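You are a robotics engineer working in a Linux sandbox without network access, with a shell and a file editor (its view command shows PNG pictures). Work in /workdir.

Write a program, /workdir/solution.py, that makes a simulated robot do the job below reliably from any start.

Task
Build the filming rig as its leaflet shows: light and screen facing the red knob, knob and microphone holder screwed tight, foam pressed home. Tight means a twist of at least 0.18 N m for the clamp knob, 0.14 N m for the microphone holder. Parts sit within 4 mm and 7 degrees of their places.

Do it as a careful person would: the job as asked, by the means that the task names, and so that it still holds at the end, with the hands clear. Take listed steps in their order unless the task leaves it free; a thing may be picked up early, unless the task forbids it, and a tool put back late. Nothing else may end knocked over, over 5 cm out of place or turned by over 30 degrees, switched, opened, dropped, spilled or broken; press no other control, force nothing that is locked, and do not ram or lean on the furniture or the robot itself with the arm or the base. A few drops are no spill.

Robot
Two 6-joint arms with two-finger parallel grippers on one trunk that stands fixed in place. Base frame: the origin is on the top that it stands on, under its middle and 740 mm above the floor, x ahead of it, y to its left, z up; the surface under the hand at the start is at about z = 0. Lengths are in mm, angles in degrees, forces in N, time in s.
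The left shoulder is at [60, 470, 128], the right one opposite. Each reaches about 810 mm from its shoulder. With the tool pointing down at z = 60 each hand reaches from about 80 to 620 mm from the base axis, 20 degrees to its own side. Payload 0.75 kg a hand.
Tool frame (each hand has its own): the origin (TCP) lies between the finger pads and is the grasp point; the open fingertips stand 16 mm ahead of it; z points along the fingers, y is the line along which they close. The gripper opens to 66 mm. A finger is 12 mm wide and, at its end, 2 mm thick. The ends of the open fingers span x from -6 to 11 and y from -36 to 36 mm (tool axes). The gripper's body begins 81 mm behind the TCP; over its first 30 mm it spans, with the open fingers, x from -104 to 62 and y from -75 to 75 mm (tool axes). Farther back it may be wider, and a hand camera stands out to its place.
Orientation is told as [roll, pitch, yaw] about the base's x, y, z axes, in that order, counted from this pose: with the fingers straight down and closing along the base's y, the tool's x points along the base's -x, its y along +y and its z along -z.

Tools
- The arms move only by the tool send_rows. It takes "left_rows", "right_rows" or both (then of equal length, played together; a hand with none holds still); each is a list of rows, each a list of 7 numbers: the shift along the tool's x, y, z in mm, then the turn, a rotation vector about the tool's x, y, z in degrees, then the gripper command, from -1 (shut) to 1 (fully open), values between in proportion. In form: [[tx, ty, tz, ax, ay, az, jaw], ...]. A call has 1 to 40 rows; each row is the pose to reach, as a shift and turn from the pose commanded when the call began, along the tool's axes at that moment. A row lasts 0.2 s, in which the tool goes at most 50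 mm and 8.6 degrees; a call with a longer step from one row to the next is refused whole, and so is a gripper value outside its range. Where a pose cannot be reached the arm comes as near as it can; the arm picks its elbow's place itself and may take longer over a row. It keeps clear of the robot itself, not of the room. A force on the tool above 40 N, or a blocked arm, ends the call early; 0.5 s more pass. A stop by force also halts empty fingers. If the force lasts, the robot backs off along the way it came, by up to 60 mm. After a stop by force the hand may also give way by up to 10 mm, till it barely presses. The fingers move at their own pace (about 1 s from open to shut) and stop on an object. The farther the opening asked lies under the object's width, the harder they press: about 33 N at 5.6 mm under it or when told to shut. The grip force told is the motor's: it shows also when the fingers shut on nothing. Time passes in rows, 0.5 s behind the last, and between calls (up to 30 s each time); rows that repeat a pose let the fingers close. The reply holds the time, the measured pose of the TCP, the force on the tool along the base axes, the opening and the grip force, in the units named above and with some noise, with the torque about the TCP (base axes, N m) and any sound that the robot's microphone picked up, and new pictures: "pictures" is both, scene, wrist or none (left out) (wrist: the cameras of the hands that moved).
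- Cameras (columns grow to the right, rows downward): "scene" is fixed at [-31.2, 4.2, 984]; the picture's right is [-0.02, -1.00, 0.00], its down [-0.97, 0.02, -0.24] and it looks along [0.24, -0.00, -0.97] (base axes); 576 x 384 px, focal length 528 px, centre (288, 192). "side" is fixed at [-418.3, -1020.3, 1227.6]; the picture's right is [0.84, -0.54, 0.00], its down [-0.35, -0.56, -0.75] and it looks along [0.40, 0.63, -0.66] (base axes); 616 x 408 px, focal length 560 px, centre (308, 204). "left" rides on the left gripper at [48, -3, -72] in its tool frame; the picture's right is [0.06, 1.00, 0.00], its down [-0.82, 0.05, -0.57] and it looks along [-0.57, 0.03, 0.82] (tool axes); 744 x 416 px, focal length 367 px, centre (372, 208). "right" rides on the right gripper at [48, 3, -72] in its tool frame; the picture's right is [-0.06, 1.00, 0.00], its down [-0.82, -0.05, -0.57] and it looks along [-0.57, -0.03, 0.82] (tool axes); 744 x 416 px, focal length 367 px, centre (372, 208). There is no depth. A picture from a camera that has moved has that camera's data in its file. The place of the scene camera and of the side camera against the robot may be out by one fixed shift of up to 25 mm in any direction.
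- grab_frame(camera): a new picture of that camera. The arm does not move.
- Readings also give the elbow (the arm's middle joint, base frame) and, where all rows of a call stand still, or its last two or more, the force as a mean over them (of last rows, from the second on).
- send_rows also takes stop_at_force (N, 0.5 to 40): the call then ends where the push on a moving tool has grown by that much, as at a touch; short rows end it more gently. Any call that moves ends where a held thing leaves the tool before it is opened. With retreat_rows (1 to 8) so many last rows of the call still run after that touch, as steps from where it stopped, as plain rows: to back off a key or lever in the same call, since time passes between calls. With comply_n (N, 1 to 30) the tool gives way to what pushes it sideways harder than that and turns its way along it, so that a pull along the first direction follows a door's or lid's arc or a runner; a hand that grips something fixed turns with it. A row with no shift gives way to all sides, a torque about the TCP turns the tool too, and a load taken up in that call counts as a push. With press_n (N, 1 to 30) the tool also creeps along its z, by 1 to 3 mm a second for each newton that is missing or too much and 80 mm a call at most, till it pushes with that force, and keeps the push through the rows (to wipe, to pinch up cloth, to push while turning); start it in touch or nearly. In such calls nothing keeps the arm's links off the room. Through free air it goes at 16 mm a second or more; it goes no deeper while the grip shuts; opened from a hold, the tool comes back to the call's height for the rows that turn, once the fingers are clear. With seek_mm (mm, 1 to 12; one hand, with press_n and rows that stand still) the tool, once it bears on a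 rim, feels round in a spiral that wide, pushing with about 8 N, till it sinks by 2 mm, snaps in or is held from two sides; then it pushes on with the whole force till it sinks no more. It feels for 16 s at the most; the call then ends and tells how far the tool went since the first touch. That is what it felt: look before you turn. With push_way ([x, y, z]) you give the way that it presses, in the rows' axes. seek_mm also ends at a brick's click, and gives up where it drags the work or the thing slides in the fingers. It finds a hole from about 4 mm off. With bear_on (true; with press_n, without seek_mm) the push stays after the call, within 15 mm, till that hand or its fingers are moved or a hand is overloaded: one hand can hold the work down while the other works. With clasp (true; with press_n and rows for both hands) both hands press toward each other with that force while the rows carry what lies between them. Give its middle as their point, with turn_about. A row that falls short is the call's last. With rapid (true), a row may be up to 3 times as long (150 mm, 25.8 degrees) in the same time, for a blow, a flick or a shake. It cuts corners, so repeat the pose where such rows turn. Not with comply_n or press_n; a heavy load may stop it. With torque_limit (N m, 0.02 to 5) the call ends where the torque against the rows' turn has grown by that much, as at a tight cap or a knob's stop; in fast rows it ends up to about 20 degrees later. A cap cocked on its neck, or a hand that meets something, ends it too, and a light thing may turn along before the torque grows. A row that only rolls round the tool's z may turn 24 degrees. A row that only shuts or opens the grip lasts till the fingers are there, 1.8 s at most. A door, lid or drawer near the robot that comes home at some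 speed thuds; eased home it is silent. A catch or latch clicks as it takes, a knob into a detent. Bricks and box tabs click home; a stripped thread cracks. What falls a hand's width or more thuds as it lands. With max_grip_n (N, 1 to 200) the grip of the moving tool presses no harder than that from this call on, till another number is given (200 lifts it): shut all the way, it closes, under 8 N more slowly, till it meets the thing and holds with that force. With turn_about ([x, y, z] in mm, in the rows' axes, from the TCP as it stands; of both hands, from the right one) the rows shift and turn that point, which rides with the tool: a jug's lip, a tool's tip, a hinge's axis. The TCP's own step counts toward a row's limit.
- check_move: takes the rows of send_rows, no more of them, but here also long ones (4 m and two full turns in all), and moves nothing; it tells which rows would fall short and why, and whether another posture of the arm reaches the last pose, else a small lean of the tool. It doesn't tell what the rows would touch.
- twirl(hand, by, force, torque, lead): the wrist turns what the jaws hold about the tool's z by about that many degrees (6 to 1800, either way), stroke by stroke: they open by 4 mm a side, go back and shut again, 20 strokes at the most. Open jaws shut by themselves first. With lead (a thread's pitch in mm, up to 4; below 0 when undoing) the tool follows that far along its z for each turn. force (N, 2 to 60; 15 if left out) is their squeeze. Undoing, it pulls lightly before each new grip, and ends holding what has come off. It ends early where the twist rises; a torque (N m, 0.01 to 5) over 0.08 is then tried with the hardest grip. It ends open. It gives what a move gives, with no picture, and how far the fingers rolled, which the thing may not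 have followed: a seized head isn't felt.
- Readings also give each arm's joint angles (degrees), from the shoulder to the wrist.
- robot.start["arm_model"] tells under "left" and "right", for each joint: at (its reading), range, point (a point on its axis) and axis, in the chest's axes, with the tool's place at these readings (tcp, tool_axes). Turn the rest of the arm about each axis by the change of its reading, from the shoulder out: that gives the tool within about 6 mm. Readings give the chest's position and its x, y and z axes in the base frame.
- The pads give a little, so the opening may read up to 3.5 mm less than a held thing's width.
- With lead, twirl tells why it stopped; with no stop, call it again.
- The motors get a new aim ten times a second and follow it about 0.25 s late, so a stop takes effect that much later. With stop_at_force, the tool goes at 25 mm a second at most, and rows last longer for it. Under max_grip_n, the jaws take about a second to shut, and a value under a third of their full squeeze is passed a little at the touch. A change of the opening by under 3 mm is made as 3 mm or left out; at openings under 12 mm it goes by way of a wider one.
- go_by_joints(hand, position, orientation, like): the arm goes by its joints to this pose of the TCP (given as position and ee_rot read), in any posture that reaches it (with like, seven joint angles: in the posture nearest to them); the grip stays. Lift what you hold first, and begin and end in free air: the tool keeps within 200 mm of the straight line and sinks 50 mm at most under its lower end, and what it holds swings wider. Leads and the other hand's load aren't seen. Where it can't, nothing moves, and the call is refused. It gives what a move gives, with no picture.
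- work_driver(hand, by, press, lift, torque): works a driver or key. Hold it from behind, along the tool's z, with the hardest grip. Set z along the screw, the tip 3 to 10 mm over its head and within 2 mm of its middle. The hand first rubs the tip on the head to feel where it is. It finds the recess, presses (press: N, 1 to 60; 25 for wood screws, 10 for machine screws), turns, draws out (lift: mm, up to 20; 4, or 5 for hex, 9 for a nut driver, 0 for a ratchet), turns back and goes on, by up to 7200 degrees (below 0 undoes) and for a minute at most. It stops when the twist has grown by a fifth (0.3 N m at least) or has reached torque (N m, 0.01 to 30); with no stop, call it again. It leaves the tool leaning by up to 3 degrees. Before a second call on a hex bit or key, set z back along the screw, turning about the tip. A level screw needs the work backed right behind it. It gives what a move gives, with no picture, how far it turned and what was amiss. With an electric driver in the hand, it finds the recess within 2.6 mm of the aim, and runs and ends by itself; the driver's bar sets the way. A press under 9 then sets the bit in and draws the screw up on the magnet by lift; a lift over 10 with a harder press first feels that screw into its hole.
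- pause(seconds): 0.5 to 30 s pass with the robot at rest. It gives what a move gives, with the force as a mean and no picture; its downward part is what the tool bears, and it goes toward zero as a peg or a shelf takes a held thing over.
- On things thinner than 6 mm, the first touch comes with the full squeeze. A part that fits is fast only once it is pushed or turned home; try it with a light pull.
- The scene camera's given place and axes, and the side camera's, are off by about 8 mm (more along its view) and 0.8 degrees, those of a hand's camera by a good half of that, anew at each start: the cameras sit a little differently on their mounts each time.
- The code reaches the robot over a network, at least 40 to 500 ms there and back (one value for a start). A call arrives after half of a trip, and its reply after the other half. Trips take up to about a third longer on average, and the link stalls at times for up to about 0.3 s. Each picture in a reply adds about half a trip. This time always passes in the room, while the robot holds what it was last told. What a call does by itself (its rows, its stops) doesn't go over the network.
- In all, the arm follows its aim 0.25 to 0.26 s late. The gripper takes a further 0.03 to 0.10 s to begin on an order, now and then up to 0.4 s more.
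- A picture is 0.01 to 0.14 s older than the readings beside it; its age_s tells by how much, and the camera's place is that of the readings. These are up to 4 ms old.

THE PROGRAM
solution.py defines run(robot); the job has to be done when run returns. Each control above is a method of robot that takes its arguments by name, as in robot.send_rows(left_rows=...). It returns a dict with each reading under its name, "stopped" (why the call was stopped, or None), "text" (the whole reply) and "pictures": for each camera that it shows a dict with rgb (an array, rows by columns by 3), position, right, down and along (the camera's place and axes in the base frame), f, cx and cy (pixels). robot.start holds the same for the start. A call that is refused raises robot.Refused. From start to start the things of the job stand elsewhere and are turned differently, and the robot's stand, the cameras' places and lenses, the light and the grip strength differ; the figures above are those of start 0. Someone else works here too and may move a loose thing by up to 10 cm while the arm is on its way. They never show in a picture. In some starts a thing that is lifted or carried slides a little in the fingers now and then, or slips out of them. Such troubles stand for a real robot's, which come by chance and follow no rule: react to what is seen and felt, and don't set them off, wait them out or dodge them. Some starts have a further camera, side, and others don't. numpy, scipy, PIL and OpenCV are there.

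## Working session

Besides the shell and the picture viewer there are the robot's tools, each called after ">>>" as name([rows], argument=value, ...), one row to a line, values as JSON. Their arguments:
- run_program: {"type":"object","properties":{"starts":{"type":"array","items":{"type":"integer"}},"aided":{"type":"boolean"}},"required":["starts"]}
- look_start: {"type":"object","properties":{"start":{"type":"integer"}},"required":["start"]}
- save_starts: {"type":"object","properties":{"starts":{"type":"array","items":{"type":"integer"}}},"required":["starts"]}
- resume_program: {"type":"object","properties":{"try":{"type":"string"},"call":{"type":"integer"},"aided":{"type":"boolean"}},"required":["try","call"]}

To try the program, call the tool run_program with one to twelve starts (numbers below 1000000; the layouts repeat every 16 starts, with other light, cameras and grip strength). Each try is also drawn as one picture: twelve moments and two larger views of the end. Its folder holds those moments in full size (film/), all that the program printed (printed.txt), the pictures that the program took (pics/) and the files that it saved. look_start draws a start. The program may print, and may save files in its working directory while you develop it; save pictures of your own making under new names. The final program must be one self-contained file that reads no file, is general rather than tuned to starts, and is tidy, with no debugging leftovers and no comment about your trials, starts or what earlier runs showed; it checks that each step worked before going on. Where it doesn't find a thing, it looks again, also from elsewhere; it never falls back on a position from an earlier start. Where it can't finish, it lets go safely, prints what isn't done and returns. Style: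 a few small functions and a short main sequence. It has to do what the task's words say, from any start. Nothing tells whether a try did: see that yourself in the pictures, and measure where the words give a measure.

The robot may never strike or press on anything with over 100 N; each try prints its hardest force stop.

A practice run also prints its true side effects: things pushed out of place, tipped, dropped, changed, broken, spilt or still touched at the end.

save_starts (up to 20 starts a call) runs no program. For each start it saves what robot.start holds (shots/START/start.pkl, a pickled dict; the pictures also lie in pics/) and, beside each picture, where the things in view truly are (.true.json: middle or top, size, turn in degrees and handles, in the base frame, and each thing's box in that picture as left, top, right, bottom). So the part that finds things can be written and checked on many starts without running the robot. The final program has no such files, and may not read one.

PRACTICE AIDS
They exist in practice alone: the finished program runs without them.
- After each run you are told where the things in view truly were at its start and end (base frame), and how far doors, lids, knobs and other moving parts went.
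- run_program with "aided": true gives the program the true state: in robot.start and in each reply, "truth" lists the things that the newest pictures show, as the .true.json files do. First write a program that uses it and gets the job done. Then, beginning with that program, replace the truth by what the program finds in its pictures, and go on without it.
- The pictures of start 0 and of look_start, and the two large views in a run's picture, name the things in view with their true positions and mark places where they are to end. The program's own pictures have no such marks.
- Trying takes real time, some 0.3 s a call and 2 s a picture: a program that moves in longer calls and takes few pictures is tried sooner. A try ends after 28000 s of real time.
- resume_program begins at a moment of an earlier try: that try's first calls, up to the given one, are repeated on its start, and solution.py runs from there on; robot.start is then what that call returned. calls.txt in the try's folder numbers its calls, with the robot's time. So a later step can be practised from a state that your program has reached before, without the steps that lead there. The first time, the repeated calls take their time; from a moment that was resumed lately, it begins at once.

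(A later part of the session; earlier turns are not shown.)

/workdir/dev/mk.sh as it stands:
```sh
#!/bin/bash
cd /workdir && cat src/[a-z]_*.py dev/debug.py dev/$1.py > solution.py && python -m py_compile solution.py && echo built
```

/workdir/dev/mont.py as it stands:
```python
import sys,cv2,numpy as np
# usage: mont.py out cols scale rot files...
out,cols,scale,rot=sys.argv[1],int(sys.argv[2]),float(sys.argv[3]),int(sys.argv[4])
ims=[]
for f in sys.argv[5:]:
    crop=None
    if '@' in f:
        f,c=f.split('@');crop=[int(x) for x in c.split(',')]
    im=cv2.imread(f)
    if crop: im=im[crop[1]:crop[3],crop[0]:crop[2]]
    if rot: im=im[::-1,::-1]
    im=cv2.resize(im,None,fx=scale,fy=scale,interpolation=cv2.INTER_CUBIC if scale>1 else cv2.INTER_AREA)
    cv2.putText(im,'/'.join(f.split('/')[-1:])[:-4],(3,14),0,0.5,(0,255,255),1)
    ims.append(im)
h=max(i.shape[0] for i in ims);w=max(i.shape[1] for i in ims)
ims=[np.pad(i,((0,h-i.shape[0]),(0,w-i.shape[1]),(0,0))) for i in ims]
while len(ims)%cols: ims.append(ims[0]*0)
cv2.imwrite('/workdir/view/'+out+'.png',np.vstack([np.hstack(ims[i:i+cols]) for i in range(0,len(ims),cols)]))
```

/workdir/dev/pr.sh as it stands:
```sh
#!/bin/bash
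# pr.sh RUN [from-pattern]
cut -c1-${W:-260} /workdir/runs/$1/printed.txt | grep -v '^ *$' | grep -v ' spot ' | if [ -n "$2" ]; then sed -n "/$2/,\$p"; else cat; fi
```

```bash
cd /workdir && cat dev/debug.py; ls dev; ls runs | tail -20
```

```text
# ---------------------------------------------------------------- DEV
import pickle,os,time,json,traceback
np.set_printoptions(suppress=True,linewidth=220,precision=2)
TRUE={'filming rig base':'base','parts board':'board','leaflet':'leaflet','phone cradle':'cradle','clamp knob':'knob','microphone holder':'holder','square post':'post','ring light':'ring','phone':'phone','microphone':'microphone','foam cover':'foam'}
class Dev: n=0;pic=None;marks=[];truth={};calls=0;t=0;draw=True;tag=''
def flush():
    for p,marks in Dev.pics.items():
        line=' '.join('%s %.2f/%d%s'%(n[:4],s,len(uv),'!%d'%su if su>16 else '') for n,(uv,g,s,su,T) in marks.items())
        print('  pic',getattr(p,'n',0),p.camera.name,line)
        if Dev.draw:
            im=np.ascontiguousarray(np.clip(255*(p.rgb/255)**0.8,0,255).astype(np.uint8)[...,::-1]);im=cv2.resize(im,None,fx=2,fy=2,interpolation=cv2.INTER_LINEAR)
            for n,(uv,g,s,su,T) in marks.items():
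                for a,b in zip(uv,g): cv2.circle(im,tuple(np.round((a*2+.5)*16).astype(int)),18,(0,255,0) if b>.5 else (0,255,255) if b>0 else (0,0,255),-1,cv2.LINE_AA,4)
            cv2.imwrite('v%03d.jpg'%getattr(p,'n',0),im,[1,80])
            with open('fits.pkl','ab') as f: pickle.dump((getattr(p,'n',0),p.camera.name,float(p.rgb.sum(dtype=float)),p.f,marks),f)
    Dev.pics={}
Dev.pics={}
def note(picture,thing,points,good,share,surprise):
    Dev.pics.setdefault(picture,{})[thing.name]=(picture.project(points).astype(np.float32),good.astype(np.float16),share,surprise,inv(picture.camera.pose())@thing.pose())
def noted(pictures,thing,trials):
    if len(trials)>1:
        own=max(trials,key=first)[1]
        for p in pictures:
            B=thing.belief;S=B.save();fit(p,thing,Dev.scene.blockers(p,thing));B.restore(S)
        flush();print('  trials',*['/'.join('%.2f'%s[thing] for s in t[1] if s) for t in trials])
    flush()
def log(*a): flush();print('[%d %.0fs]'%(Dev.calls,Dev.t),*[round(float(x),2) if isinstance(x,(float,np.floating)) else x for x in a])
class Spy:
    def __init__(s,r): s.r=r;s.start=r.start;s.Refused=r.Refused;s.tape=[];s.see(r.start)
    def see(s,o):
        for t in o.get('truth') or []:
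            if t['name'] in TRUE: Dev.truth[TRUE[t['name']]]=t
        Dev.t=o.get('t',Dev.t)
    def __getattr__(s,k):
        def f(**kw):
            try: o=getattr(s.r,k)(**kw)
            except s.Refused as e: s.tape.append((k,kw,str(e)));raise
            s.see(o);Dev.calls+=1;s.tape.append((k,kw,o))
            if o.get('stopped'): log('STOP',k,o['stopped'][:110])
            if 'heard' in o.get('text',''): log('HEARD',told(o)[-60:])
            return o
        return f
_take=Scene.take
def take2(self,camera):
    Dev.scene=self;p=_take(self,camera);Dev.n+=1;p.n=Dev.n;return p
Scene.take=take2
def true_pose(thing,t=None):
    t=t or Dev.truth[thing.name];R=turn(Z*t['yaw'])
    if thing.name=='leaflet': return shift(*t['centre'][:2],0)@R@shift(0,-96,1.5)@turn(X*-30.3)
    if t['tilt']>60: R=turn(Z*(t['yaw']+180))@turn(Y*t['tilt']);return shift(t['centre'])@R@shift(-thing.middle)
    return shift(*t['centre'][:2],t['foot_top_z'][0])@R@shift(-thing.middle*[1,1,0])
def checkpoint(scene,label,extra=None):
    B=scene.table.belief;F=B.frames
    D=dict(cov=B.cov,frames=[(F.index(f.parent) if f.parent else None,f.local,{k:v for k,v in f.__dict__.items() if k in('offsets','seen_at','fast')}) for f in F],arms=[(h.arm.aim,h.arm.opening) for h in scene.hands],label=label,extra=extra)
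    o=scene.robot.pause(seconds=0.5);D['key']=(o['t'],o['left_position'],o['right_position'])
    for h in scene.hands: h.arm.read(o)
    D['calls']=Dev.calls;D['n']=Dev.n
    pickle.dump(D,open('ck_%d.pkl'%Dev.calls,'wb'));log('CHECKPOINT',label)
def restore(robot):
    import glob
    o=robot.start
    if o['t']==0: return Scene(robot),None
    for f in sorted(glob.glob('/workdir/runs/*/ck_*.pkl'),key=os.path.getmtime)[::-1]:
        D=pickle.load(open(f,'rb'))
        if abs(D['key'][0]-o['t'])<1.5 and norm(np.r_[D['key'][1],D['key'][2]]-np.r_[o['left_position'],o['right_position']])<2: break
    else: raise Exception('no checkpoint %s'%o['t'])
    o['pictures']={n:dict(position=0*X,right=X,down=Y,along=Z) for n in ('scene','side')[:len(D['frames'])-18]};scene=Scene(robot)
    for n in SIDE: o['pictures'][n]=dict(f=367,cx=372,cy=208,rgb=np.zeros((416,744,3),np.uint8))
    B=scene.table.belief;F=B.frames;B.cov=D['cov'];assert len(F)==len(D['frames'])
    for fr,(p,l,x) in zip(F,D['frames']): fr.parent=None if p is None else F[p];fr.local=l;fr.__dict__.update(x)
    for n in list(SEATS)[:(list(SEATS)+['end']).index(D['label'])]: scene.things[n].fast=True
    for h,a in zip(scene.hands,D['arms']): h.arm.aim,h.arm.opening=a[:2]
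    Dev.calls=D['calls'];Dev.n=D['n'];log('RESTORED',f,D['label']);return scene,D
def errors(scene):
    out=[]
    for t in scene.known():
        if t.name in Dev.truth and t.name!='leaflet': out.append('%s %s'%(t.name[:4],(t.centre()-Dev.truth[t.name]['centre']).round(0)))
    log('errors',*out)
def verdict():
    if 'base' not in Dev.truth: return
    b=Dev.truth['base'];B=inv(shift(*b['centre'][:2],0)@turn(Z*b['yaw']));out=[]
    for n,s in SEATS.items():
        t=Dev.truth.get(n)
        if t: out.append('%s %s t%.0f y%.0f'%(n[:4],(apply(B,t['centre'])-apply(s.pose,Thing(Belief(),n).middle)).round(0)+0,t['tilt'],0 if n in ROUND_PARTS else wrap(t['yaw']-b['yaw'],90 if n=='post' else 360)))
    log('VERDICT',*out)
def told(o): return ' | '.join(l for l in o['text'].split('\n') if not l.startswith(('left_','right_','chest','t:','right joints','left joints')))
def jac(A):
    T=forward(A.q)[0];d=forward(A.q+0.01*np.eye(6))[0]
    return np.c_[(d[:,:3,3]-T[:3,3])/1000,np.radians(rotvec(d@inv(T)))]/np.radians(0.01)
def tau(A): return jac(A)@np.r_[A.force,A.torque]
col.py
debug.py
e1.py
e10.py
e11.py
e2.py
e3.py
e4.py
e5.py
e6.py
e7.py
e8.py
e9.py
fing.py
fing2.py
fing3.py
fit0.py
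fit1.py
handfit.py
kin.py
lib0.py
mk.sh
mont.py
off.py
pr.sh
r1.py
sheet.py
small.py
small2.py
snap.py
sub.py
sum.sh
t2.py
tfind.py
tplan.py
tplan2.py
023_start4
024_start4
025_start1
025_start2
025_start3
025_start4
026_start3
027_start3
028_start4
029_start4
030_start4
031_start10
031_start11
031_start14
031_start5
031_start6
031_start7
031_start8
031_start9
x009_start1
```

```bash
cd /workdir && cat dev/r1.py && cat > dev/final.sh <<'EOF'
#!/bin/bash
cd /workdir && cat src/[a-z]_*.py | grep -v '# DEV$' > solution.py && python -m py_compile solution.py && (python -m pyflakes solution.py 2>/dev/null; grep -nE '\b(log|note|noted|told)\(' solution.py | grep -v 'np\.log\|# Colours'; wc -l solution.py; awk 'length>125' solution.py | wc -l)
EOF
chmod +x dev/final.sh && dev/final.sh; grep -n "stroke\|nips\|STOP\|SETBACK\|height" runs/031_start6/printed.txt | cut -c1-200 | head -80
```

```text
def run(robot):
    robot=Spy(robot)
    try:
        scene,D=restore(robot)
        if not D:
            persist(scene,lambda:take_stock(scene),3);errors(scene)
        for name in SEATS:
            thing=scene.things[name]
            if thing.fast: continue
            checkpoint(scene,name)
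            ok=build(scene,thing)
            errors(scene);log('RESULT',name,ok)
            if not ok or name==LAST: break
        checkpoint(scene,'end')
        if ok and LAST=='foam': log('RECHECK',[still_fast(scene,n) for n in ("ring","phone")])
        persist(scene,lambda:stand_clear(scene),3)
        for c in scene.cameras: scene.study(scene.take(c))
        verdict()
    except Exception: flush();traceback.print_exc(file=__import__('sys').stdout)
    flush();print(time.process_time());print(' '*3000)
LAST='foam'
1951 solution.py
1
114:[126 288s] stroke 25.7 140.32 -0.02 [-0.1  1.7  3.7] 49.54
116:[129 298s]   height 5.73 [ 187.67 -100.09   -0.7     0.      0.    -64.2 ]
118:[134 312s] stroke 25.6 139.11 0.07 [-1.5  1.1  7. ] 47.8
120:[137 322s]   height 4.96 [ 187.4  -100.24   -0.7     0.      0.    -64.23]
122:[142 337s] stroke 23.9 140.01 0.1 [-2.3 -1.   3.2] 44.94
124:[145 346s]   height 4.17 [ 187.58 -100.25   -0.7     0.      0.    -64.18]
125:[149 356s] STOP send_rows stopped in row 8 (right hand): the force on the tool passed its limit at 42 N (the readings are from after the
127:[149 356s] SETBACK the right hand stopped in row 8 (right hand): the force on the tool passed its limit at 42 N (the readings are from after the stop); the commanded pose is now the measured one
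136:[165 384s] stroke 25.6 139.12 0.05 [ 0.8 -3.1  8.8] 46.84
138:[168 394s]   height 3.37 [ 187.62 -100.22   -0.7     0.      0.    -64.09]
140:[177 418s] stroke 25.9 139.5 0.06 [-1.  -1.7  9.6] 48.77
142:[180 427s]   height 2.76 [ 187.53 -100.14   -0.7     0.      0.    -64.12]
144:[185 442s] stroke 25.4 139.69 0.06 [-0.9  0.8  2.8] 46.09
146:[188 451s]   height 1.92 [ 187.52 -100.24   -0.7     0.      0.    -64.12]
148:[195 470s] stroke 25.2 139.49 0.08 [-1.6 -2.   6.4] 47.07
150:[198 480s]   height 1.22 [ 187.64 -100.15   -0.7     0.      0.    -64.09]
152:[205 498s] STOP send_rows stopped in row 15 (right hand): the torque grew by the amount asked; the commanded pose is now the measured on
153:[205 498s] stroke 25.4 99.22 -0.24 [ 0.2 -1.6 -0.7] 47.74
154:[209 502s]   nips [0.   0.18 0.38 0.39] 24.7
156:[212 511s]   height 0.67 [ 187.63 -100.17   -0.7     0.      0.    -64.08]
158:[216 518s] stroke 25.2 -140.6 0.05 [-0.3  3.5  6.5] 47.98
159:[220 522s]   nips [0.25 0.27 0.33 0.3 ] 25.6
204:[272 636s] stroke 28.1 139.53 0.01 [ 4.1  0.3 16.2] 71.66
206:[275 646s]   height 3.84 [ 187.05 -100.42   -0.7     0.      0.    -64.19]
208:[281 663s] stroke 27.7 139.51 0.05 [-1.7 -1.6  7.7] 68.95
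210:[284 672s]   height 3.33 [ 186.99 -100.18   -0.7     0.      0.    -64.14]
212:[291 691s] stroke 28.3 139.31 0.03 [-1.8 -2.   8.7] 71.93
214:[294 701s]   height 2.62 [ 187.27 -100.4    -0.7     0.      0.    -64.17]
216:[299 716s] stroke 28.3 139.79 0.02 [-0.8 -0.5  8.1] 71.47
219:[302 726s]   height 1.31 [ 187.35 -100.37   -0.7     0.      0.    -64.19]
221:[308 744s] stroke 27.4 139.91 0.0 [-2.6 -0.5  7.9] 71.59
223:[311 754s]   height 0.78 [ 187.32 -100.41   -0.7     0.      0.    -64.16]
225:[315 761s] STOP send_rows stopped in row 7 (right hand): the torque grew by the amount asked; the commanded pose is now the measured one
226:[315 761s] stroke 27.4 -96.99 -0.25 [0.6 2.9 5.4] 72.52
227:[319 765s]   nips [0.   0.21 0.27 0.27] 24.9
230:[322 768s]   height 0.62 [ 187.42 -100.28   -0.7     0.      0.    -64.21]
232:[326 776s] stroke 28.3 -140.0 0.04 [-1.3  2.1 16. ] 72.16
233:[329 779s]   nips [0.14 0.26 0.28] 25.9
403:[543 1194s] STOP send_rows stopped in row 2 (right hand): the held thing left the tool; the commanded pose is now the measured one
```

>>> run_program(starts=[16,28,29,31])

```text
start 16: the program ran to its end; ended at 1386 s after 601 calls; force stops 0; side effects: none; picture: runs/032_start16/film.png
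truly, at the start (base frame, mm): filming rig base middle [272.0, -69.0, 22.0], turned 179.0 degrees; square post middle [181.0, 113.0, 60.0], turned -56.0 degrees; ring light middle [261.0, 227.0, 104.0], turned -56.0 degrees; phone cradle middle [43.0, -121.0, 17.0], turned -34.0 degrees; phone middle [207.0, 191.0, 47.0], turned -56.0 degrees; microphone middle [277.0, 94.0, 45.0], turned -21.0 degrees; clamp knob middle [281.0, -249.0, 13.0], turned 106.0 degrees; microphone holder middle [147.0, -244.0, 14.0], turned -112.0 degrees; foam cover middle [369.0, -291.0, 21.0], turned -9.0 degrees; leaflet middle [525.0, -94.0, 133.0], turned -89.0 degrees; parts board middle [207.0, 191.0, 20.0], turned -56.0 degrees
truly, at the end (base frame, mm): filming rig base middle [272.0, -69.0, 22.0], turned 179.0 degrees; square post middle [301.0, -117.0, 64.0], turned -91.0 degrees; ring light middle [301.0, -117.0, 175.0], turned 180.0 degrees; phone cradle middle [303.0, -40.0, 33.0], turned 179.0 degrees; phone middle [303.0, -69.0, 57.0], turned 180.0 degrees; microphone middle [180.0, -68.0, 101.0], turned -82.0 degrees; clamp knob middle [302.0, -17.0, 35.0], turned -68.0 degrees; microphone holder middle [180.0, -68.0, 48.0], turned -60.0 degrees; foam cover middle [180.0, -68.0, 139.0], turned 60.0 degrees; parts board middle [208.0, 191.0, 20.0], turned -56.0 degrees
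The rig is built.

start 28: the program ran to its end; ended at 2730 s after 1348 calls; force stops 0; side effects: rig lamp is still touched; picture: runs/032_start28/film.png
truly, at the start (base frame, mm): filming rig base middle [212.0, 21.0, 22.0], turned 79.0 degrees; square post middle [372.0, 209.0, 60.0], turned -105.0 degrees; ring light middle [511.0, 224.0, 104.0], turned -105.0 degrees; phone cradle middle [284.0, -207.0, 17.0], turned 74.0 degrees; phone middle [448.0, 241.0, 47.0], turned -105.0 degrees; microphone middle [402.0, 88.0, 45.0], turned -99.0 degrees; clamp knob middle [170.0, -260.0, 13.0], turned 158.0 degrees; microphone holder middle [386.0, -228.0, 14.0], turned -1.0 degrees; foam cover middle [123.0, -198.0, 21.0], turned -80.0 degrees; parts board middle [448.0, 241.0, 20.0], turned -105.0 degrees; leaflet middle [560.0, -131.0, 133.0], turned -86.0 degrees
truly, at the end (base frame, mm): filming rig base middle [212.0, 22.0, 22.0], turned 78.0 degrees; square post middle [159.0, 2.0, 64.0], turned -12.0 degrees; ring light middle [166.0, -2.0, 233.0], turned 78.0 degrees; phone cradle middle [235.0, -14.0, 33.0], turned 78.0 degrees; phone middle [449.0, 241.0, 47.0], turned -105.0 degrees; microphone middle [402.0, 88.0, 45.0], turned -99.0 degrees; clamp knob middle [257.0, -18.0, 35.0], turned -165.0 degrees; microphone holder middle [231.0, 112.0, 48.0], turned -131.0 degrees; foam cover middle [123.0, -198.0, 21.0], turned -80.0 degrees; parts board middle [449.0, 241.0, 20.0], turned -105.0 degrees
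Setback: the ring doesn't go in.
Setback: the ring doesn't go in.
Setback: the ring doesn't go in.
Setback: there is no safe place to put the ring down.
Setback: the ring doesn't go in.
Setback: the ring doesn't go in.
Setback: there is no safe place to put the ring down.
Setback: the ring doesn't go in.
Setback: the ring doesn't go in.
Setback: there is no safe place to put the ring down.
Setback: the ring doesn't go in.
Setback: the ring doesn't go in.
Setback: there is no safe place to put the ring down.
Setback: the ring doesn't go in.
Setback: the ring doesn't go in.
Setback: there is no safe place to put the ring down.
Setback: there is no safe place to put the ring down.
Setback: there is no safe place to put the ring down.
Setback: there is no safe place to put the ring down.
Not done: ring, phone, microphone, foam.

start 29: the program ran to its end; ended at 1180 s after 528 calls; force stops 0; side effects: none; picture: runs/032_start29/film.png
truly, at the start (base frame, mm): filming rig base middle [233.0, -62.0, 22.0], turned 91.0 degrees; square post middle [97.0, 180.0, 60.0], turned -94.0 degrees; ring light middle [231.0, 220.0, 104.0], turned -94.0 degrees; phone cradle middle [180.0, -275.0, 17.0], turned -19.0 degrees; phone middle [166.0, 225.0, 47.0], turned -94.0 degrees; microphone middle [58.0, 117.0, 45.0], turned -148.0 degrees; clamp knob middle [261.0, -232.0, 13.0], turned 56.0 degrees; microphone holder middle [39.0, -215.0, 14.0], turned 70.0 degrees; foam cover middle [100.0, -320.0, 21.0], turned 176.0 degrees; leaflet middle [451.0, -204.0, 133.0], turned -96.0 degrees; parts board middle [166.0, 225.0, 20.0], turned -94.0 degrees
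truly, at the end (base frame, mm): filming rig base middle [232.0, -63.0, 22.0], turned 92.0 degrees; square post middle [186.0, -94.0, 64.0], turned -179.0 degrees; ring light middle [186.0, -94.0, 175.0], turned 92.0 degrees; phone cradle middle [261.0, -92.0, 33.0], turned 92.0 degrees; phone middle [232.0, -92.0, 57.0], turned 92.0 degrees; microphone middle [230.0, 29.0, 101.0], turned -131.0 degrees; clamp knob middle [285.0, -92.0, 35.0], turned 29.0 degrees; microphone holder middle [230.0, 29.0, 48.0], turned -152.0 degrees; foam cover middle [230.0, 29.0, 139.0], turned -60.0 degrees; leaflet middle [451.0, -204.0, 133.0], turned -96.0 degrees; parts board middle [166.0, 224.0, 20.0], turned -94.0 degrees
The rig is built.

start 31: the program ran to its end; ended at 1394 s after 633 calls; force stops 0; side effects: none; picture: runs/032_start31/film.png
truly, at the start (base frame, mm): filming rig base middle [271.0, -27.0, 22.0], turned 175.0 degrees; square post middle [195.0, 182.0, 60.0], turned -110.0 degrees; ring light middle [334.0, 183.0, 104.0], turned -110.0 degrees; phone cradle middle [424.0, -405.0, 17.0], turned -110.0 degrees; phone middle [274.0, 206.0, 47.0], turned -110.0 degrees; microphone middle [212.0, 104.0, 45.0], turned -145.0 degrees; clamp knob middle [402.0, -206.0, 13.0], turned 122.0 degrees; microphone holder middle [358.0, -285.0, 14.0], turned 58.0 degrees; foam cover middle [293.0, -189.0, 21.0], turned 103.0 degrees; parts board middle [274.0, 206.0, 20.0], turned -110.0 degrees; leaflet middle [626.0, -194.0, 133.0], turned -92.0 degrees
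truly, at the end (base frame, mm): filming rig base middle [271.0, -26.0, 22.0], turned 175.0 degrees; square post middle [296.0, -77.0, 64.0], turned 175.0 degrees; ring light middle [296.0, -77.0, 175.0], turned 174.0 degrees; phone cradle middle [303.0, 0.0, 33.0], turned 175.0 degrees; phone middle [300.0, -29.0, 57.0], turned 175.0 degrees; microphone middle [179.0, -18.0, 101.0], turned -45.0 degrees; clamp knob middle [305.0, 23.0, 35.0], turned 116.0 degrees; microphone holder middle [179.0, -18.0, 48.0], turned -30.0 degrees; foam cover middle [179.0, -18.0, 139.0], turned -19.0 degrees; parts board middle [270.0, 207.0, 20.0], turned -110.0 degrees; label feeder middle [260.0, 808.0, 38.0], turned -90.0 degrees
The rig is built.
```

View /workdir/runs/032_start28/film.png

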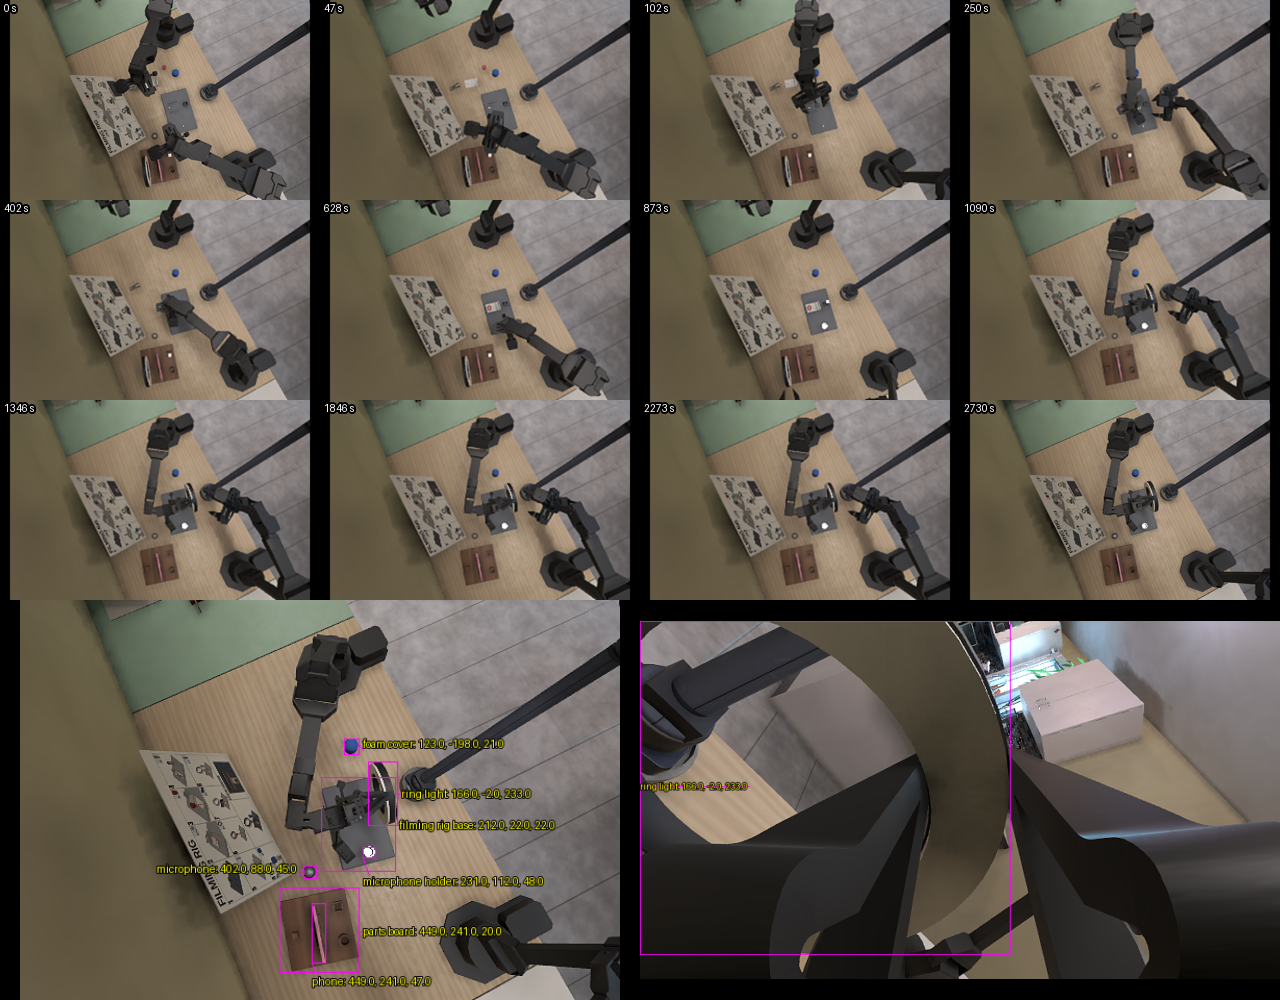

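```bash
cd /workdir && cp solution.py final_v1.py && ls runs/032_start28 && ls runs/032_start28/pics | wc -l && ls runs/032_start28/pics | tail -5 && head -5 runs/032_start28/calls.txt; dev/mk.sh r1
```

```text
calls.txt
film
film.png
pics
printed.txt
solution.py
784
986_right.png
989_left.json
989_left.png
990_right.json
990_right.png
1 5.3 s send_rows
2 6.3 s go_by_joints
3 8.0 s send_rows
4 8.1 s grab_frame
5 10.2 s send_rows
built
```

>>> run_program(starts=[28], aided=true)

```text
start 28: the program ran to its end; ended at 2396 s after 1175 calls; force stops 0; side effects: none; picture: runs/033_start28/film.png
truly, at the start (base frame, mm): filming rig base middle [212.0, 21.0, 22.0], turned 79.0 degrees; square post middle [372.0, 209.0, 60.0], turned -105.0 degrees; ring light middle [511.0, 224.0, 104.0], turned -105.0 degrees; phone cradle middle [284.0, -207.0, 17.0], turned 74.0 degrees; phone middle [448.0, 241.0, 47.0], turned -105.0 degrees; microphone middle [402.0, 88.0, 45.0], turned -99.0 degrees; clamp knob middle [170.0, -260.0, 13.0], turned 158.0 degrees; microphone holder middle [386.0, -228.0, 14.0], turned -1.0 degrees; foam cover middle [123.0, -198.0, 21.0], turned -80.0 degrees; parts board middle [448.0, 241.0, 20.0], turned -105.0 degrees; leaflet middle [560.0, -131.0, 133.0], turned -86.0 degrees
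truly, at the end (base frame, mm): filming rig base middle [212.0, 21.0, 22.0], turned 78.0 degrees; square post middle [158.0, 1.0, 64.0], turned -12.0 degrees; ring light middle [159.0, 1.0, 175.0], turned 78.0 degrees; phone cradle middle [235.0, -14.0, 33.0], turned 78.0 degrees; phone middle [207.0, -7.0, 57.0], turned 79.0 degrees; microphone middle [230.0, 111.0, 101.0], turned 145.0 degrees; clamp knob middle [257.0, -19.0, 35.0], turned 92.0 degrees; microphone holder middle [230.0, 111.0, 48.0], turned -138.0 degrees; foam cover middle [230.0, 111.0, 139.0], turned 43.0 degrees; parts board middle [451.0, 242.0, 20.0], turned -104.0 degrees
```

```bash
cd /workdir && W=220 dev/pr.sh 033_start28 "CHECKPOINT ring" | grep -v "trials" | head -130
```

```text
[392 923s] CHECKPOINT ring
[392 923s] plan ring 94 132 [inf inf inf 6.8] 6.78
[392 923s] leg left [-22.74   0.   162.23   0.   140.     0.  ] [240.     0.   244.85]
  pic 100 left base 0.95/189 crad 0.90/145 knob 1.00/37 hold 0.95/88 post 0.98/43 phon 0.98/19 micr 0.99/101 ring 0.95/183
[398 941s]   settle 2 [-0.4  -0.76 -0.32] [-1.24  2.69 -2.05  0.65  1.32 -0.87]
  pic 101 left base 1.00/159 crad 0.92/143 knob 1.00/36 hold 0.96/90 post 0.99/28 phon 0.96/27 micr 0.95/109 ring 0.93/90
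[400 945s] at grasp [-2.36  1.68 -0.94 -0.38  0.13  0.02] [14.7 -2.5  3.2]
[401 946s] gripped ring 19.7 20 31.3
  pic 102 left base 0.99/145 crad 0.92/158 knob 1.00/46 hold 0.97/94 post 0.99/62 micr 0.95/105 foam 1.00/20 ring 0.93/90
[403 948s] lifted [ 2.49  0.28 -0.01  0.85 -0.46 -0.63] 19.7
  pic 103 left ring 0.96/89
[405 954s] leg right [  23.68  -10.5   154.3   -20.53 -116.4  -116.4 ] [159.    -0.21  88.3 ]
  pic 104 right micr 0.97/34 ring 0.85/350
[409 968s]   settle 2 [ 0.4  -0.73 -0.35] [-0.04 -0.04  0.09 -0.45 -0.15  0.21]
  pic 105 right boar 0.87/77 ring 0.87/215
[411 971s] at grasp [ 0.15 -2.26  0.43  0.26 -0.07 -0.01] [-1.1 -8.6 -4.1]
[412 973s] gripped ring 23.5 23 32.2
  pic 106 right boar 0.98/97 phon 1.00/29 ring 0.98/109
[417 982s] lifted [-0.31  0.   -0.01  0.43 -0.62  0.14] 23.5
[419 996s] vantage left 43 0.51 [100.39  34.46 286.25]
  pic 107 left base 0.99/166 crad 0.97/106 hold 0.85/103 post 0.99/44 boar 0.98/183 foam 1.00/50 ring 0.79/571
  pic 108 left base 0.98/167 crad 0.99/108 hold 0.86/103 post 1.00/51 boar 0.99/187 foam 1.00/51 ring 0.79/571
  pic 109 right ring 0.94/108
[423 1003s] hover [-2.19  1.6  41.38  0.65 -0.53  2.29] in hand [ -29.15 -152.66    9.78   22.9   117.    116.91]
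[429 1020s]   settle 6 [-0.03  0.59 -0.22] [ 0.06 -0.21 -0.13  0.51 -0.12  0.2 ]
  pic 110 left base 0.99/177 crad 1.00/79 knob 1.00/16 hold 0.88/103 post 1.00/28 boar 0.98/186 foam 1.00/50 ring 0.84/559
  pic 111 right ring 0.97/108
[431 1020s] hover [ 0.42  0.02 27.88  0.03 -0.13 -0.21] in hand [ -28.89 -152.58    9.66   22.62  117.04  116.77]
[436 1030s]   sink 26.68 12.5 4.62 [ 2.  3.  4.  7.  7. 10.] 
  pic 112 left base 0.99/181 crad 0.94/75 knob 1.00/23 hold 0.88/103 post 1.00/25 boar 0.98/187 foam 1.00/50 ring 0.85/556
  pic 113 right ring 0.94/105
[439 1031s] lowered [ 0.58  0.24 23.36  0.67 -0.05 -0.81] in hand [ -28.56 -152.57    9.41   22.32  116.98  116.79]
  pic 114 left base 1.00/178 crad 0.93/99 knob 1.00/17 hold 0.88/103 post 1.00/31 boar 0.98/187 foam 1.00/50 ring 0.82/558
  pic 115 right ring 0.95/105
[443 1035s] hover [-1.15 -1.55 24.32  0.2   0.96 -0.93] in hand [ -28.63 -152.54    9.49   22.18  116.94  116.72]
[445 1042s]   settle 2 [-0.07  0.11  0.89] [ 0.03 -0.37  0.12  0.41 -0.1   0.12]
  pic 116 left base 0.99/176 crad 0.92/103 knob 1.00/16 hold 0.88/103 post 1.00/31 boar 0.98/187 foam 1.00/50 ring 0.84/555
  pic 117 right ring 0.96/105
[447 1042s] hover [ 0.01 -0.14 28.96  0.03 -0.04  0.09] in hand [ -28.5  -152.51    9.28   22.25  116.97  116.75]
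[453 1052s]   sink 27.76 15.0 5.94 [ 2.  1.  2.  7.  9. 10. 14.] 
  pic 118 left base 0.97/180 crad 0.85/58 knob 0.98/31 hold 0.89/101 post 1.00/23 boar 0.99/186 foam 1.00/50 ring 0.82/544
  pic 119 right ring 1.00/99
[457 1072s] lowered [ 1.17  0.86 23.23  0.03 -0.57 -1.18] in hand [ -27.12 -152.5     7.57   21.14  116.15  116.88]
  pic 120 left base 0.99/179 crad 0.90/74 knob 1.00/26 hold 0.89/103 post 1.00/28 boar 0.98/187 foam 1.00/50 ring 0.82/540
  pic 121 right ring 1.00/100
[461 1077s] hover [-0.01  0.04 23.47 -0.49  0.16 -0.7 ] in hand [ -27.03 -152.45    7.36   21.49  116.22  117.05]
[462 1082s]   settle 1 [ 0.18 -0.   -0.86] [ 0.   -0.5   0.32  0.46 -0.18  0.05]
  pic 122 left base 0.98/175 crad 0.99/78 knob 1.00/18 hold 0.89/102 post 1.00/30 boar 0.98/187 foam 1.00/50 ring 0.81/549
  pic 123 right ring 1.00/99
[464 1082s] hover [-0.03 -0.28 27.21 -0.17  0.05 -0.07] in hand [ -26.9  -152.44    7.27   21.12  116.1   116.93]
[471 1093s]   sink 26.01 17.5 3.84 [ 1.  2.  4.  6. 11. 14. 15. 17.] 
  pic 124 left base 0.98/180 crad 0.85/72 knob 0.95/26 hold 0.90/102 post 1.00/25 boar 0.98/187 foam 1.00/50 ring 0.81/539
  pic 125 right ring 1.00/94
[474 1095s] lowered [ 0.07 -0.05 23.51  0.15 -0.21 -1.13] in hand [ -26.42 -152.49    6.05   20.35  115.53  117.07]
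  pic 126 left base 0.98/179 crad 0.93/106 knob 1.00/16 hold 0.92/103 post 1.00/35 boar 0.98/187 foam 1.00/50 ring 0.79/543
  pic 127 right ring 0.98/93
[478 1099s] hover [-2.3  -1.57 25.87 -0.53  0.72 -1.15] in hand [ -26.64 -152.45    6.01   20.29  115.26  117.12]
[479 1104s]   settle 1 [ 0.09  0.2  -2.23] [-0.07 -0.67  0.33  0.73 -0.15  0.22]
  pic 128 left base 0.98/177 crad 0.92/87 knob 1.00/20 hold 0.89/102 post 1.00/29 boar 0.98/187 foam 1.00/50 ring 0.80/549
  pic 129 right ring 0.96/95
[481 1104s] hover [ 0.29 -0.21 25.8  -0.2   0.05  0.06] in hand [ -26.66 -152.42    5.87   20.32  115.23  117.13]
[486 1113s]   sink 24.6 12.5 3.13 [ 2.  3.  4.  9. 12. 13.] 
  pic 130 left base 0.99/181 crad 0.87/74 knob 1.00/25 hold 0.88/102 post 1.00/27 boar 0.98/187 foam 1.00/50 ring 0.81/549
  pic 131 right ring 0.99/78
[490 1132s] lowered [-0.87  0.58 23.11  0.69 -0.61 -0.71] in hand [ -26.06 -152.33    5.5    19.28  114.74  116.83]
Setback: the ring doesn't go in.
[492 1137s] SETBACK the ring doesn't go in
[494 1141s] plan ring 1 133 [1.2] 1.17
[494 1141s] leg right [  28.17   -8.22  151.84  -19.28 -114.74 -116.83] [159.43  -0.87  88.3 ]
[495 1143s] vantage left 35 0.38 [ 98.61  74.59 263.32]
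  pic 132 left base 0.99/91 crad 0.95/241 knob 0.98/53 post 0.98/70 boar 1.00/39 micr 0.97/98 foam 1.00/41 ring 0.81/585
  pic 133 left base 0.99/91 crad 0.96/240 knob 1.00/51 post 0.99/70 boar 1.00/38 micr 0.97/98 foam 1.00/41 ring 0.74/584
  pic 134 right ring 1.00/77
[499 1146s] hover [-0.1  -2.   38.38 -1.49  0.64 -0.6 ] in hand [ -27.21 -152.37    4.6    17.95  113.41  117.45]
[504 1160s]   settle 5 [0.4  0.46 1.5 ] [ 0.04 -0.24 -0.09  0.61  0.1   0.19]
  pic 135 left base 0.96/91 crad 0.94/235 knob 1.00/33 post 0.98/60 boar 1.00/38 micr 0.96/98 foam 1.00/41 ring 0.84/585
  pic 136 right ring 0.99/79
[506 1160s] hover [-0.01  0.23 29.7   0.22  0.19  0.34] in hand [ -26.75 -152.51    5.03   18.39  114.03  117.7 ]
[512 1170s]   sink 28.5 15.0 6.37 [ 2.  2.  1.  6.  8.  9. 15.] 
  pic 137 left base 0.95/91 crad 0.95/231 knob 0.95/19 post 0.99/48 boar 1.00/39 micr 0.97/98 foam 1.00/41 ring 0.83/582
  pic 138 right ring 0.99/78
[515 1171s] lowered [-1.56  0.13 23.62  0.82  0.36  0.31] in hand [ -26.44 -152.56    4.92   18.27  114.11  117.77]
  pic 139 left base 0.96/91 crad 0.94/233 knob 0.90/28 post 0.99/65 boar 1.00/39 micr 0.98/97 foam 1.00/41 ring 0.80/579
  pic 140 right ring 1.00/78
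[519 1176s] hover [-2.03 -2.89 25.59 -0.17  1.33 -0.03] in hand [ -26.73 -152.62    4.56   17.65  113.71  117.78]
[520 1180s]   settle 1 [-0.13 -0.22 -0.92] [ 0.07 -0.24 -0.24  0.57  0.1   0.3 ]
  pic 141 left base 0.95/91 crad 0.96/233 knob 0.94/28 post 0.97/51 boar 1.00/39 micr 0.98/98 foam 1.00/41 ring 0.86/585
  pic 142 right ring 0.98/79
[522 1180s] hover [-0.23  0.45 27.12  0.4   0.1   0.42] in hand [ -26.75 -152.67    4.88   18.1   114.05  117.93]
[527 1189s]   sink 25.92 12.5 3.49 [ 0.  2.  5.  7.  8. 10.] 
  pic 143 left base 0.95/91 crad 0.93/232 knob 1.00/15 post 1.00/47 boar 1.00/39 micr 0.98/98 foam 1.00/41 ring 0.82/587
  pic 144 right ring 0.97/75
[531 1208s] lowered [-1.36  1.03 23.53  1.47  0.52 -0.27] in hand [ -25.42 -152.75    4.67   16.88  113.77  117.82]
  pic 145 left base 0.97/91 crad 0.94/235 knob 0.99/34 post 0.98/66 boar 1.00/39 micr 0.97/97 foam 1.00/41 ring 0.85/581
  pic 146 right ring 0.97/75
[535 1212s] hover [-1.04 -1.31 28.14  0.7   0.73  0.31] in hand [ -25.53 -152.8     4.67   16.82  113.77  117.91]
[538 1221s]   settle 3 [ 0.14  0.03 -0.2 ] [ 0.06 -0.06 -0.31  0.65  0.2   0.46]
  pic 147 left base 0.95/91 crad 0.95/233 knob 0.98/31 post 1.00/58 boar 1.00/39 micr 0.97/97 foam 1.00/41 ring 0.85/587
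  pic 148 right ring 0.97/76
[540 1221s] hover [-0.35 -0.26 27.89 -0.08  0.1   0.01] in hand [ -25.12 -152.93    4.48   16.52  113.89  118.08]
[547 1232s]   sink 26.69 17.5 4.36 [ 2.  3.  3.  4.  7. 11. 15. 16.] 
  pic 149 left base 0.96/91 crad 0.95/233 knob 0.90/20 post 0.98/50 boar 1.00/39 micr 0.97/98 foam 1.00/41 ring 0.82/585
  pic 150 right ring 0.97/76
[550 1234s] lowered [-1.76 -1.2  23.79  0.33  0.67 -0.33] in hand [ -24.99 -152.96    3.85   16.09  113.49  118.25]
  pic 151 left base 0.95/94 crad 0.94/233 knob 0.94/34 post 0.95/68 boar 1.00/39 micr 0.98/98 foam 1.00/41 ring 0.84/573
  pic 152 right ring 0.99/77
[554 1238s] hover [-1.76 -3.71 26.55 -0.37  1.41  0.06] in hand [ -25.22 -153.01    4.16   16.37  113.67  118.35]
[556 1245s]   settle 2 [ 0.25 -0.24 -0.6 ] [ 0.05  0.03 -0.49  0.66  0.19  0.52]
  pic 153 left base 0.96/94 crad 0.95/234 knob 0.96/29 post 0.97/58 boar 1.00/39 micr 0.97/98 foam 1.00/41 ring 0.85/582
  pic 154 right ring 0.96/76
[558 1245s] hover [-0.35 -0.45 27.46  0.02  0.18  0.02] in hand [ -25.03 -153.07    3.97   16.25  113.72  118.41]
[564 1255s]   sink 26.26 15.0 3.83 [ 3.  2.  3.  5.  6.  9. 12.] 
  pic 155 left base 0.94/95 crad 0.95/232 knob 1.00/19 post 0.99/47 boar 1.00/39 micr 0.97/98 foam 1.00/41 ring 0.84/577
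  pic 156 right ring 0.97/76
[568 1274s] lowered [-0.07  0.46 23.5   1.35  0.24 -0.56] in hand [ -25.04 -153.05    4.59   14.92  113.21  117.92]
Setback: the ring doesn't go in.
[570 1279s] SETBACK the ring doesn't go in
[572 1282s] plan ring 1 133 [1.5] 1.49
[572 1282s] leg right [  25.46  -10.8   152.67  -14.92 -113.21 -117.92] [159.23  -0.52  88.3 ]
[573 1284s] vantage left 35 0.35 [ 98.75  75.18 263.99]
  pic 157 left base 0.96/95 crad 0.96/243 knob 0.90/52 post 0.92/71 boar 1.00/38 micr 0.97/99 foam 1.00/40 ring 0.83/583
  pic 158 left base 0.98/93 crad 0.94/241 knob 0.98/50 post 0.91/70 boar 1.00/38 micr 0.97/99 foam 1.00/40 ring 0.83/582
  pic 159 right ring 0.97/85
[577 1286s] hover [ 0.81  1.53 38.6   0.79  0.02  2.1 ] in hand [ -26.7  -153.12    7.12   17.18  114.78  117.69]
[579 1293s]   settle 2 [ 0.52 -0.1  -0.24] [ 0.06 -0.29 -0.07  0.57 -0.14  0.19]
  pic 160 left base 0.95/93 crad 0.96/238 knob 1.00/29 post 1.00/59 boar 1.00/38 micr 0.97/99 foam 1.00/40 ring 0.84/577
  pic 161 right ring 0.99/85
[581 1293s] hover [-1.33 -0.96 27.92  0.02  0.51  0.19] in hand [ -25.34 -153.42    6.68   16.57  115.11  117.96]
[586 1306s]   settle 5 [ 0.61  0.1  -0.78] [ 0.   -0.35  0.02  0.63 -0.14  0.19]
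  pic 162 left base 0.95/93 crad 0.97/238 knob 0.98/28 post 1.00/58 boar 1.00/38 micr 0.97/98 foam 1.00/40 ring 0.87/572
```

```bash
cd /workdir && python dev/mont.py a 1 0.9 0 runs/033_start28/v112.jpg runs/033_start28/v137.jpg; W=220 dev/pr.sh 033_start28 "CHECKPOINT ring" | grep -v "trials\|pic \|settle\|hover" | sed -n '32,120p'
```

```text
[568 1274s] lowered [-0.07  0.46 23.5   1.35  0.24 -0.56] in hand [ -25.04 -153.05    4.59   14.92  113.21  117.92]
Setback: the ring doesn't go in.
[570 1279s] SETBACK the ring doesn't go in
[572 1282s] plan ring 1 133 [1.5] 1.49
[572 1282s] leg right [  25.46  -10.8   152.67  -14.92 -113.21 -117.92] [159.23  -0.52  88.3 ]
[573 1284s] vantage left 35 0.35 [ 98.75  75.18 263.99]
[599 1326s]   sink 27.39 12.5 5.29 [ 2.  3.  3.  6.  9. 13.] 
[602 1327s] lowered [ 0.23  1.19 23.6   1.25  0.03 -0.47] in hand [ -25.36 -153.45    6.41   16.36  114.9   118.04]
[617 1352s]   sink 26.92 15.0 4.61 [ 1.  2.  4.  7.  9. 11. 15.] 
[621 1371s] lowered [-2.64 -0.57 23.32  0.75  0.3   0.21] in hand [ -24.19 -153.59    5.94   15.38  114.66  118.2 ]
[634 1390s]   sink 24.41 15.0 2.3 [-0.  1.  4.  7.  9. 12. 16.] 
[637 1392s] lowered [-0.27 -0.93 23.64  0.51  0.15 -0.11] in hand [ -24.41 -153.59    5.72   15.46  114.58  118.36]
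[654 1419s]   sink 28.9 17.5 6.55 [ 2.  1.  3.  4.  4.  8. 10. 12.] 
[658 1438s] lowered [-1.71  1.95 23.35  1.03  0.25 -0.5 ] in hand [ -24.3  -153.64    4.87   14.92  114.17  118.42]
Setback: the ring doesn't go in.
[660 1442s] SETBACK the ring doesn't go in
Setback: there is no safe place to put the ring down.
[664 1452s] SETBACK there is no safe place to put the ring down
[665 1453s] plan ring 1 133 [1.3] 1.34
[665 1453s] leg right [  24.19  -10.48  153.37  -14.92 -114.17 -118.42] [158.62  -0.02  88.3 ]
[666 1455s] vantage left 35 0.5 [ 98.04  75.42 266.35]
[683 1485s]   sink 28.69 15.0 6.81 [ 1.  1.  2.  5.  6. 12. 14.] 
[686 1487s] lowered [-0.29  0.89 23.45  1.05 -0.14 -0.36] in hand [ -24.12 -153.66    4.47   14.85  114.23  118.64]
[703 1514s]   sink 26.6 15.0 4.49 [ 2.  2.  4.  3.  9. 10. 14.] 
[707 1533s] lowered [-0.89 -1.16 23.51  0.85 -0.09  1.59] in hand [ -23.76 -153.73    5.     14.81  114.43  118.64]
[722 1555s]   sink 26.76 17.5 4.28 [ 1.  2.  5.  7. 10. 13. 14. 15.] 
[725 1556s] lowered [-1.42 -0.85 23.7   0.4   0.25 -0.32] in hand [ -22.98 -153.96    4.61   14.38  114.61  118.97]
[744 1590s]   sink 27.58 15.0 5.49 [ 2.  0.  1.  4. 10. 11. 13.] 
[748 1609s] lowered [-1.13  0.47 23.31  0.4   0.    1.23] in hand [ -22.96 -153.98    4.45   13.87  114.37  118.9 ]
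Setback: the ring doesn't go in.
[750 1614s] SETBACK the ring doesn't go in
[752 1617s] plan ring 1 133 [1.4] 1.35
[752 1617s] leg right [  23.45  -10.41  153.62  -13.87 -114.37 -118.9 ] [158.78   0.79  88.3 ]
[753 1620s] vantage left 35 0.35 [ 98.27  76.64 262.79]
[765 1636s]   sink 27.19 12.5 4.84 [ 2.  1.  5.  9.  8. 11.] 
[768 1637s] lowered [-1.64 -0.21 23.68  0.51  0.46  0.19] in hand [ -22.47 -154.05    4.31   13.8   114.55  119.05]
[789 1674s]   sink 26.88 15.0 4.67 [ 2.  2.  3.  2.  5.  8. 13.] 
[793 1693s] lowered [-1.29  1.8  23.47  1.7   0.36 -0.2 ] in hand [ -22.27 -154.05    5.05   13.15  114.58  118.58]
[808 1715s]   sink 26.8 17.5 4.86 [ 2.  2.  5.  7.  8. 11. 15. 17.] 
[811 1717s] lowered [-1.57 -0.9  23.54  0.52  0.59  0.23] in hand [ -22.23 -154.09    4.81   13.16  114.65  118.69]
[826 1740s]   sink 27.18 15.0 5.12 [ 2.  1.  0.  2.  5.  9. 11.] 
[830 1759s] lowered [-1.72  0.09 23.13  0.74 -0.06  2.8 ] in hand [ -21.84 -154.21    5.13   12.43  114.64  118.57]
Setback: the ring doesn't go in.
[832 1764s] SETBACK the ring doesn't go in
Setback: there is no safe place to put the ring down.
[836 1773s] SETBACK there is no safe place to put the ring down
[837 1774s] plan ring 1 133 [1.5] 1.5
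[837 1774s] leg right [  23.14  -10.28  153.77  -12.43 -114.64 -118.57] [159.29  -0.72  88.3 ]
[838 1776s] vantage left 35 0.51 [ 99.65  73.85 262.9 ]
[851 1799s]   sink 26.17 10.0 3.11 [2. 2. 3. 6. 9.] 
[854 1801s] lowered [-0.5   0.67 24.34  0.45  0.02 -0.03] in hand [ -22.04 -154.24    5.     12.33  114.64  118.62]
[869 1826s]   sink 28.22 15.0 5.74 [ 2.  2.  4. 11. 12. 14. 12.] 
[873 1845s] lowered [-1.45 -0.32 23.79  0.96  0.02  0.27] in hand [ -21.36 -154.28    4.39   11.46  114.27  118.6 ]
[891 1874s]   sink 26.38 17.5 3.98 [ 2.  3.  8.  5.  7. 11. 15. 16.] 
[894 1876s] lowered [-0.25 -0.1  24.05  0.97 -0.13 -0.26] in hand [ -21.23 -154.35    4.16   11.51  114.29  118.85]
[906 1894s]   sink 26.18 12.5 3.37 [ 2.  3.  4.  9. 13. 15.] 
[910 1913s] lowered [ 0.12 -0.29 24.16  0.86 -0.27  0.53] in hand [ -21.2  -154.43    4.02   11.07  114.16  118.9 ]
Setback: the ring doesn't go in.
[912 1918s] SETBACK the ring doesn't go in
[914 1921s] plan ring 1 134 [1.7] 1.66
[914 1921s] leg right [  22.47  -10.23  153.96  -11.07 -114.16 -118.9 ] [159.84  -1.35  88.3 ]
[915 1923s] vantage left 35 0.35 [ 98.88  74.06 263.88]
[928 1942s]   sink 27.55 12.5 5.31 [ 2.  1.  4.  7. 13. 12.] 
[931 1944s] lowered [-0.29  1.17 23.76  1.17  0.13 -0.37] in hand [ -21.8  -154.6     4.63   11.08  114.14  118.86]
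[948 1973s]   sink 27.84 15.0 5.79 [ 1.  2.  3.  6. 10. 12. 14.] 
[952 1992s] lowered [ 0.16 -0.52 23.35  0.7  -0.64  0.65] in hand [ -21.9  -154.65    4.1    10.64  113.77  118.89]
[968 2018s]   sink 25.7 17.5 3.85 [ 2.  2.  2.  5.  7. 14. 15. 16.] 
[971 2019s] lowered [-0.7  -0.23 23.08  0.53  0.06 -0.13] in hand [ -18.77 -155.54    4.37    8.79  114.83  119.88]
[1009 2085s]   sink 26.34 30.0 26.9 [ 1.  1.  1.  1.  1.  1. -0.  1.  1.  2.  2.  2.  6.] 
[1012 2086s] lowered [-0.76 -0.33  0.49  0.44 -0.29  0.04] in hand [ -14.51 -156.52    4.82    6.18  116.37  121.14]
[1016 2092s] inspect ring [-0.75 -0.49 -0.05 -0.03 -0.18  0.21] [0.36 0.37 0.26 0.1  0.13 0.17]
[1016 2092s] errors base [-1. -0. -0.] crad [-1. -1. -1.] knob [-1. -1. -1.] hold [ 0. -1. -0.] post [-0. -0. -1.] ring [-1. -1. -2.] boar [ 0. -2. -0.] phon [ 0. -2. -0.] micr [ 2. -3. -1.] foam [-1. -1. -0.]
[1016 2092s] RESULT ring True
[1017 2095s] CHECKPOINT phone
[1017 2095s] plan phone 139 9 [6.9 9.1 7.4] 6.93
[1017 2095s] leg left [  64.35    0.     61.53   -0.   -150.     -0.  ] [204.87  -8.9   21.3 ]
[1024 2115s] at grasp [-0.71 -0.79 -0.41  0.17 -0.35 -0.29] [  9.2 -11.2  -0.3]
[1025 2116s] gripped phone 8.5 9 31.7
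[1027 2119s] lifted [ 0.46 -0.12 -0.17 -0.05  1.15  0.61] 8.5
[1028 2129s] vantage right 59 0.71 [316.24 -28.77 154.29]
[1055 2171s]   sink 31.47 32.5 32.38 [3. 2. 3. 3. 2. 3. 3. 3. 2. 0. 2. 4. 3. 2.] 
[1057 2171s] lowered [ 1.25 -0.76  0.4   0.29 -0.46  0.41] in hand [ 22.52  -0.34  86.1   -0.26 147.59   0.48]
[1061 2175s] inspect phone [ 1.33 -0.46  0.47  0.1  -0.13  0.61] [0.22 0.23 0.28 0.14 0.15 0.17]
[1061 2175s] errors base [-0. -2. -0.] crad [ 0. -2. -1.] knob [-0. -2. -1.] hold [ 1. -2. -0.] post [ 1. -2. -1.] ring [-1. -2. -1.] phon [ 1. -2. -0.] boar [ 3. -3. -0.] micr [ 1. -3. -1.] foam [-1. -1. -0.]
[1061 2175s] RESULT phone True
[1062 2178s] CHECKPOINT microphone
[1062 2178s] plan microphone 31 37 [1.4] 1.38
[1062 2178s] leg left [   5.62    0.     79.87   -0.   -165.     -0.  ] [230.68 109.37  55.3 ]
[1070 2202s] at grasp [-0.05 -0.65 -0.15  0.19 -0.03 -0.03] [ 1.1 -3.5  4.2]
```

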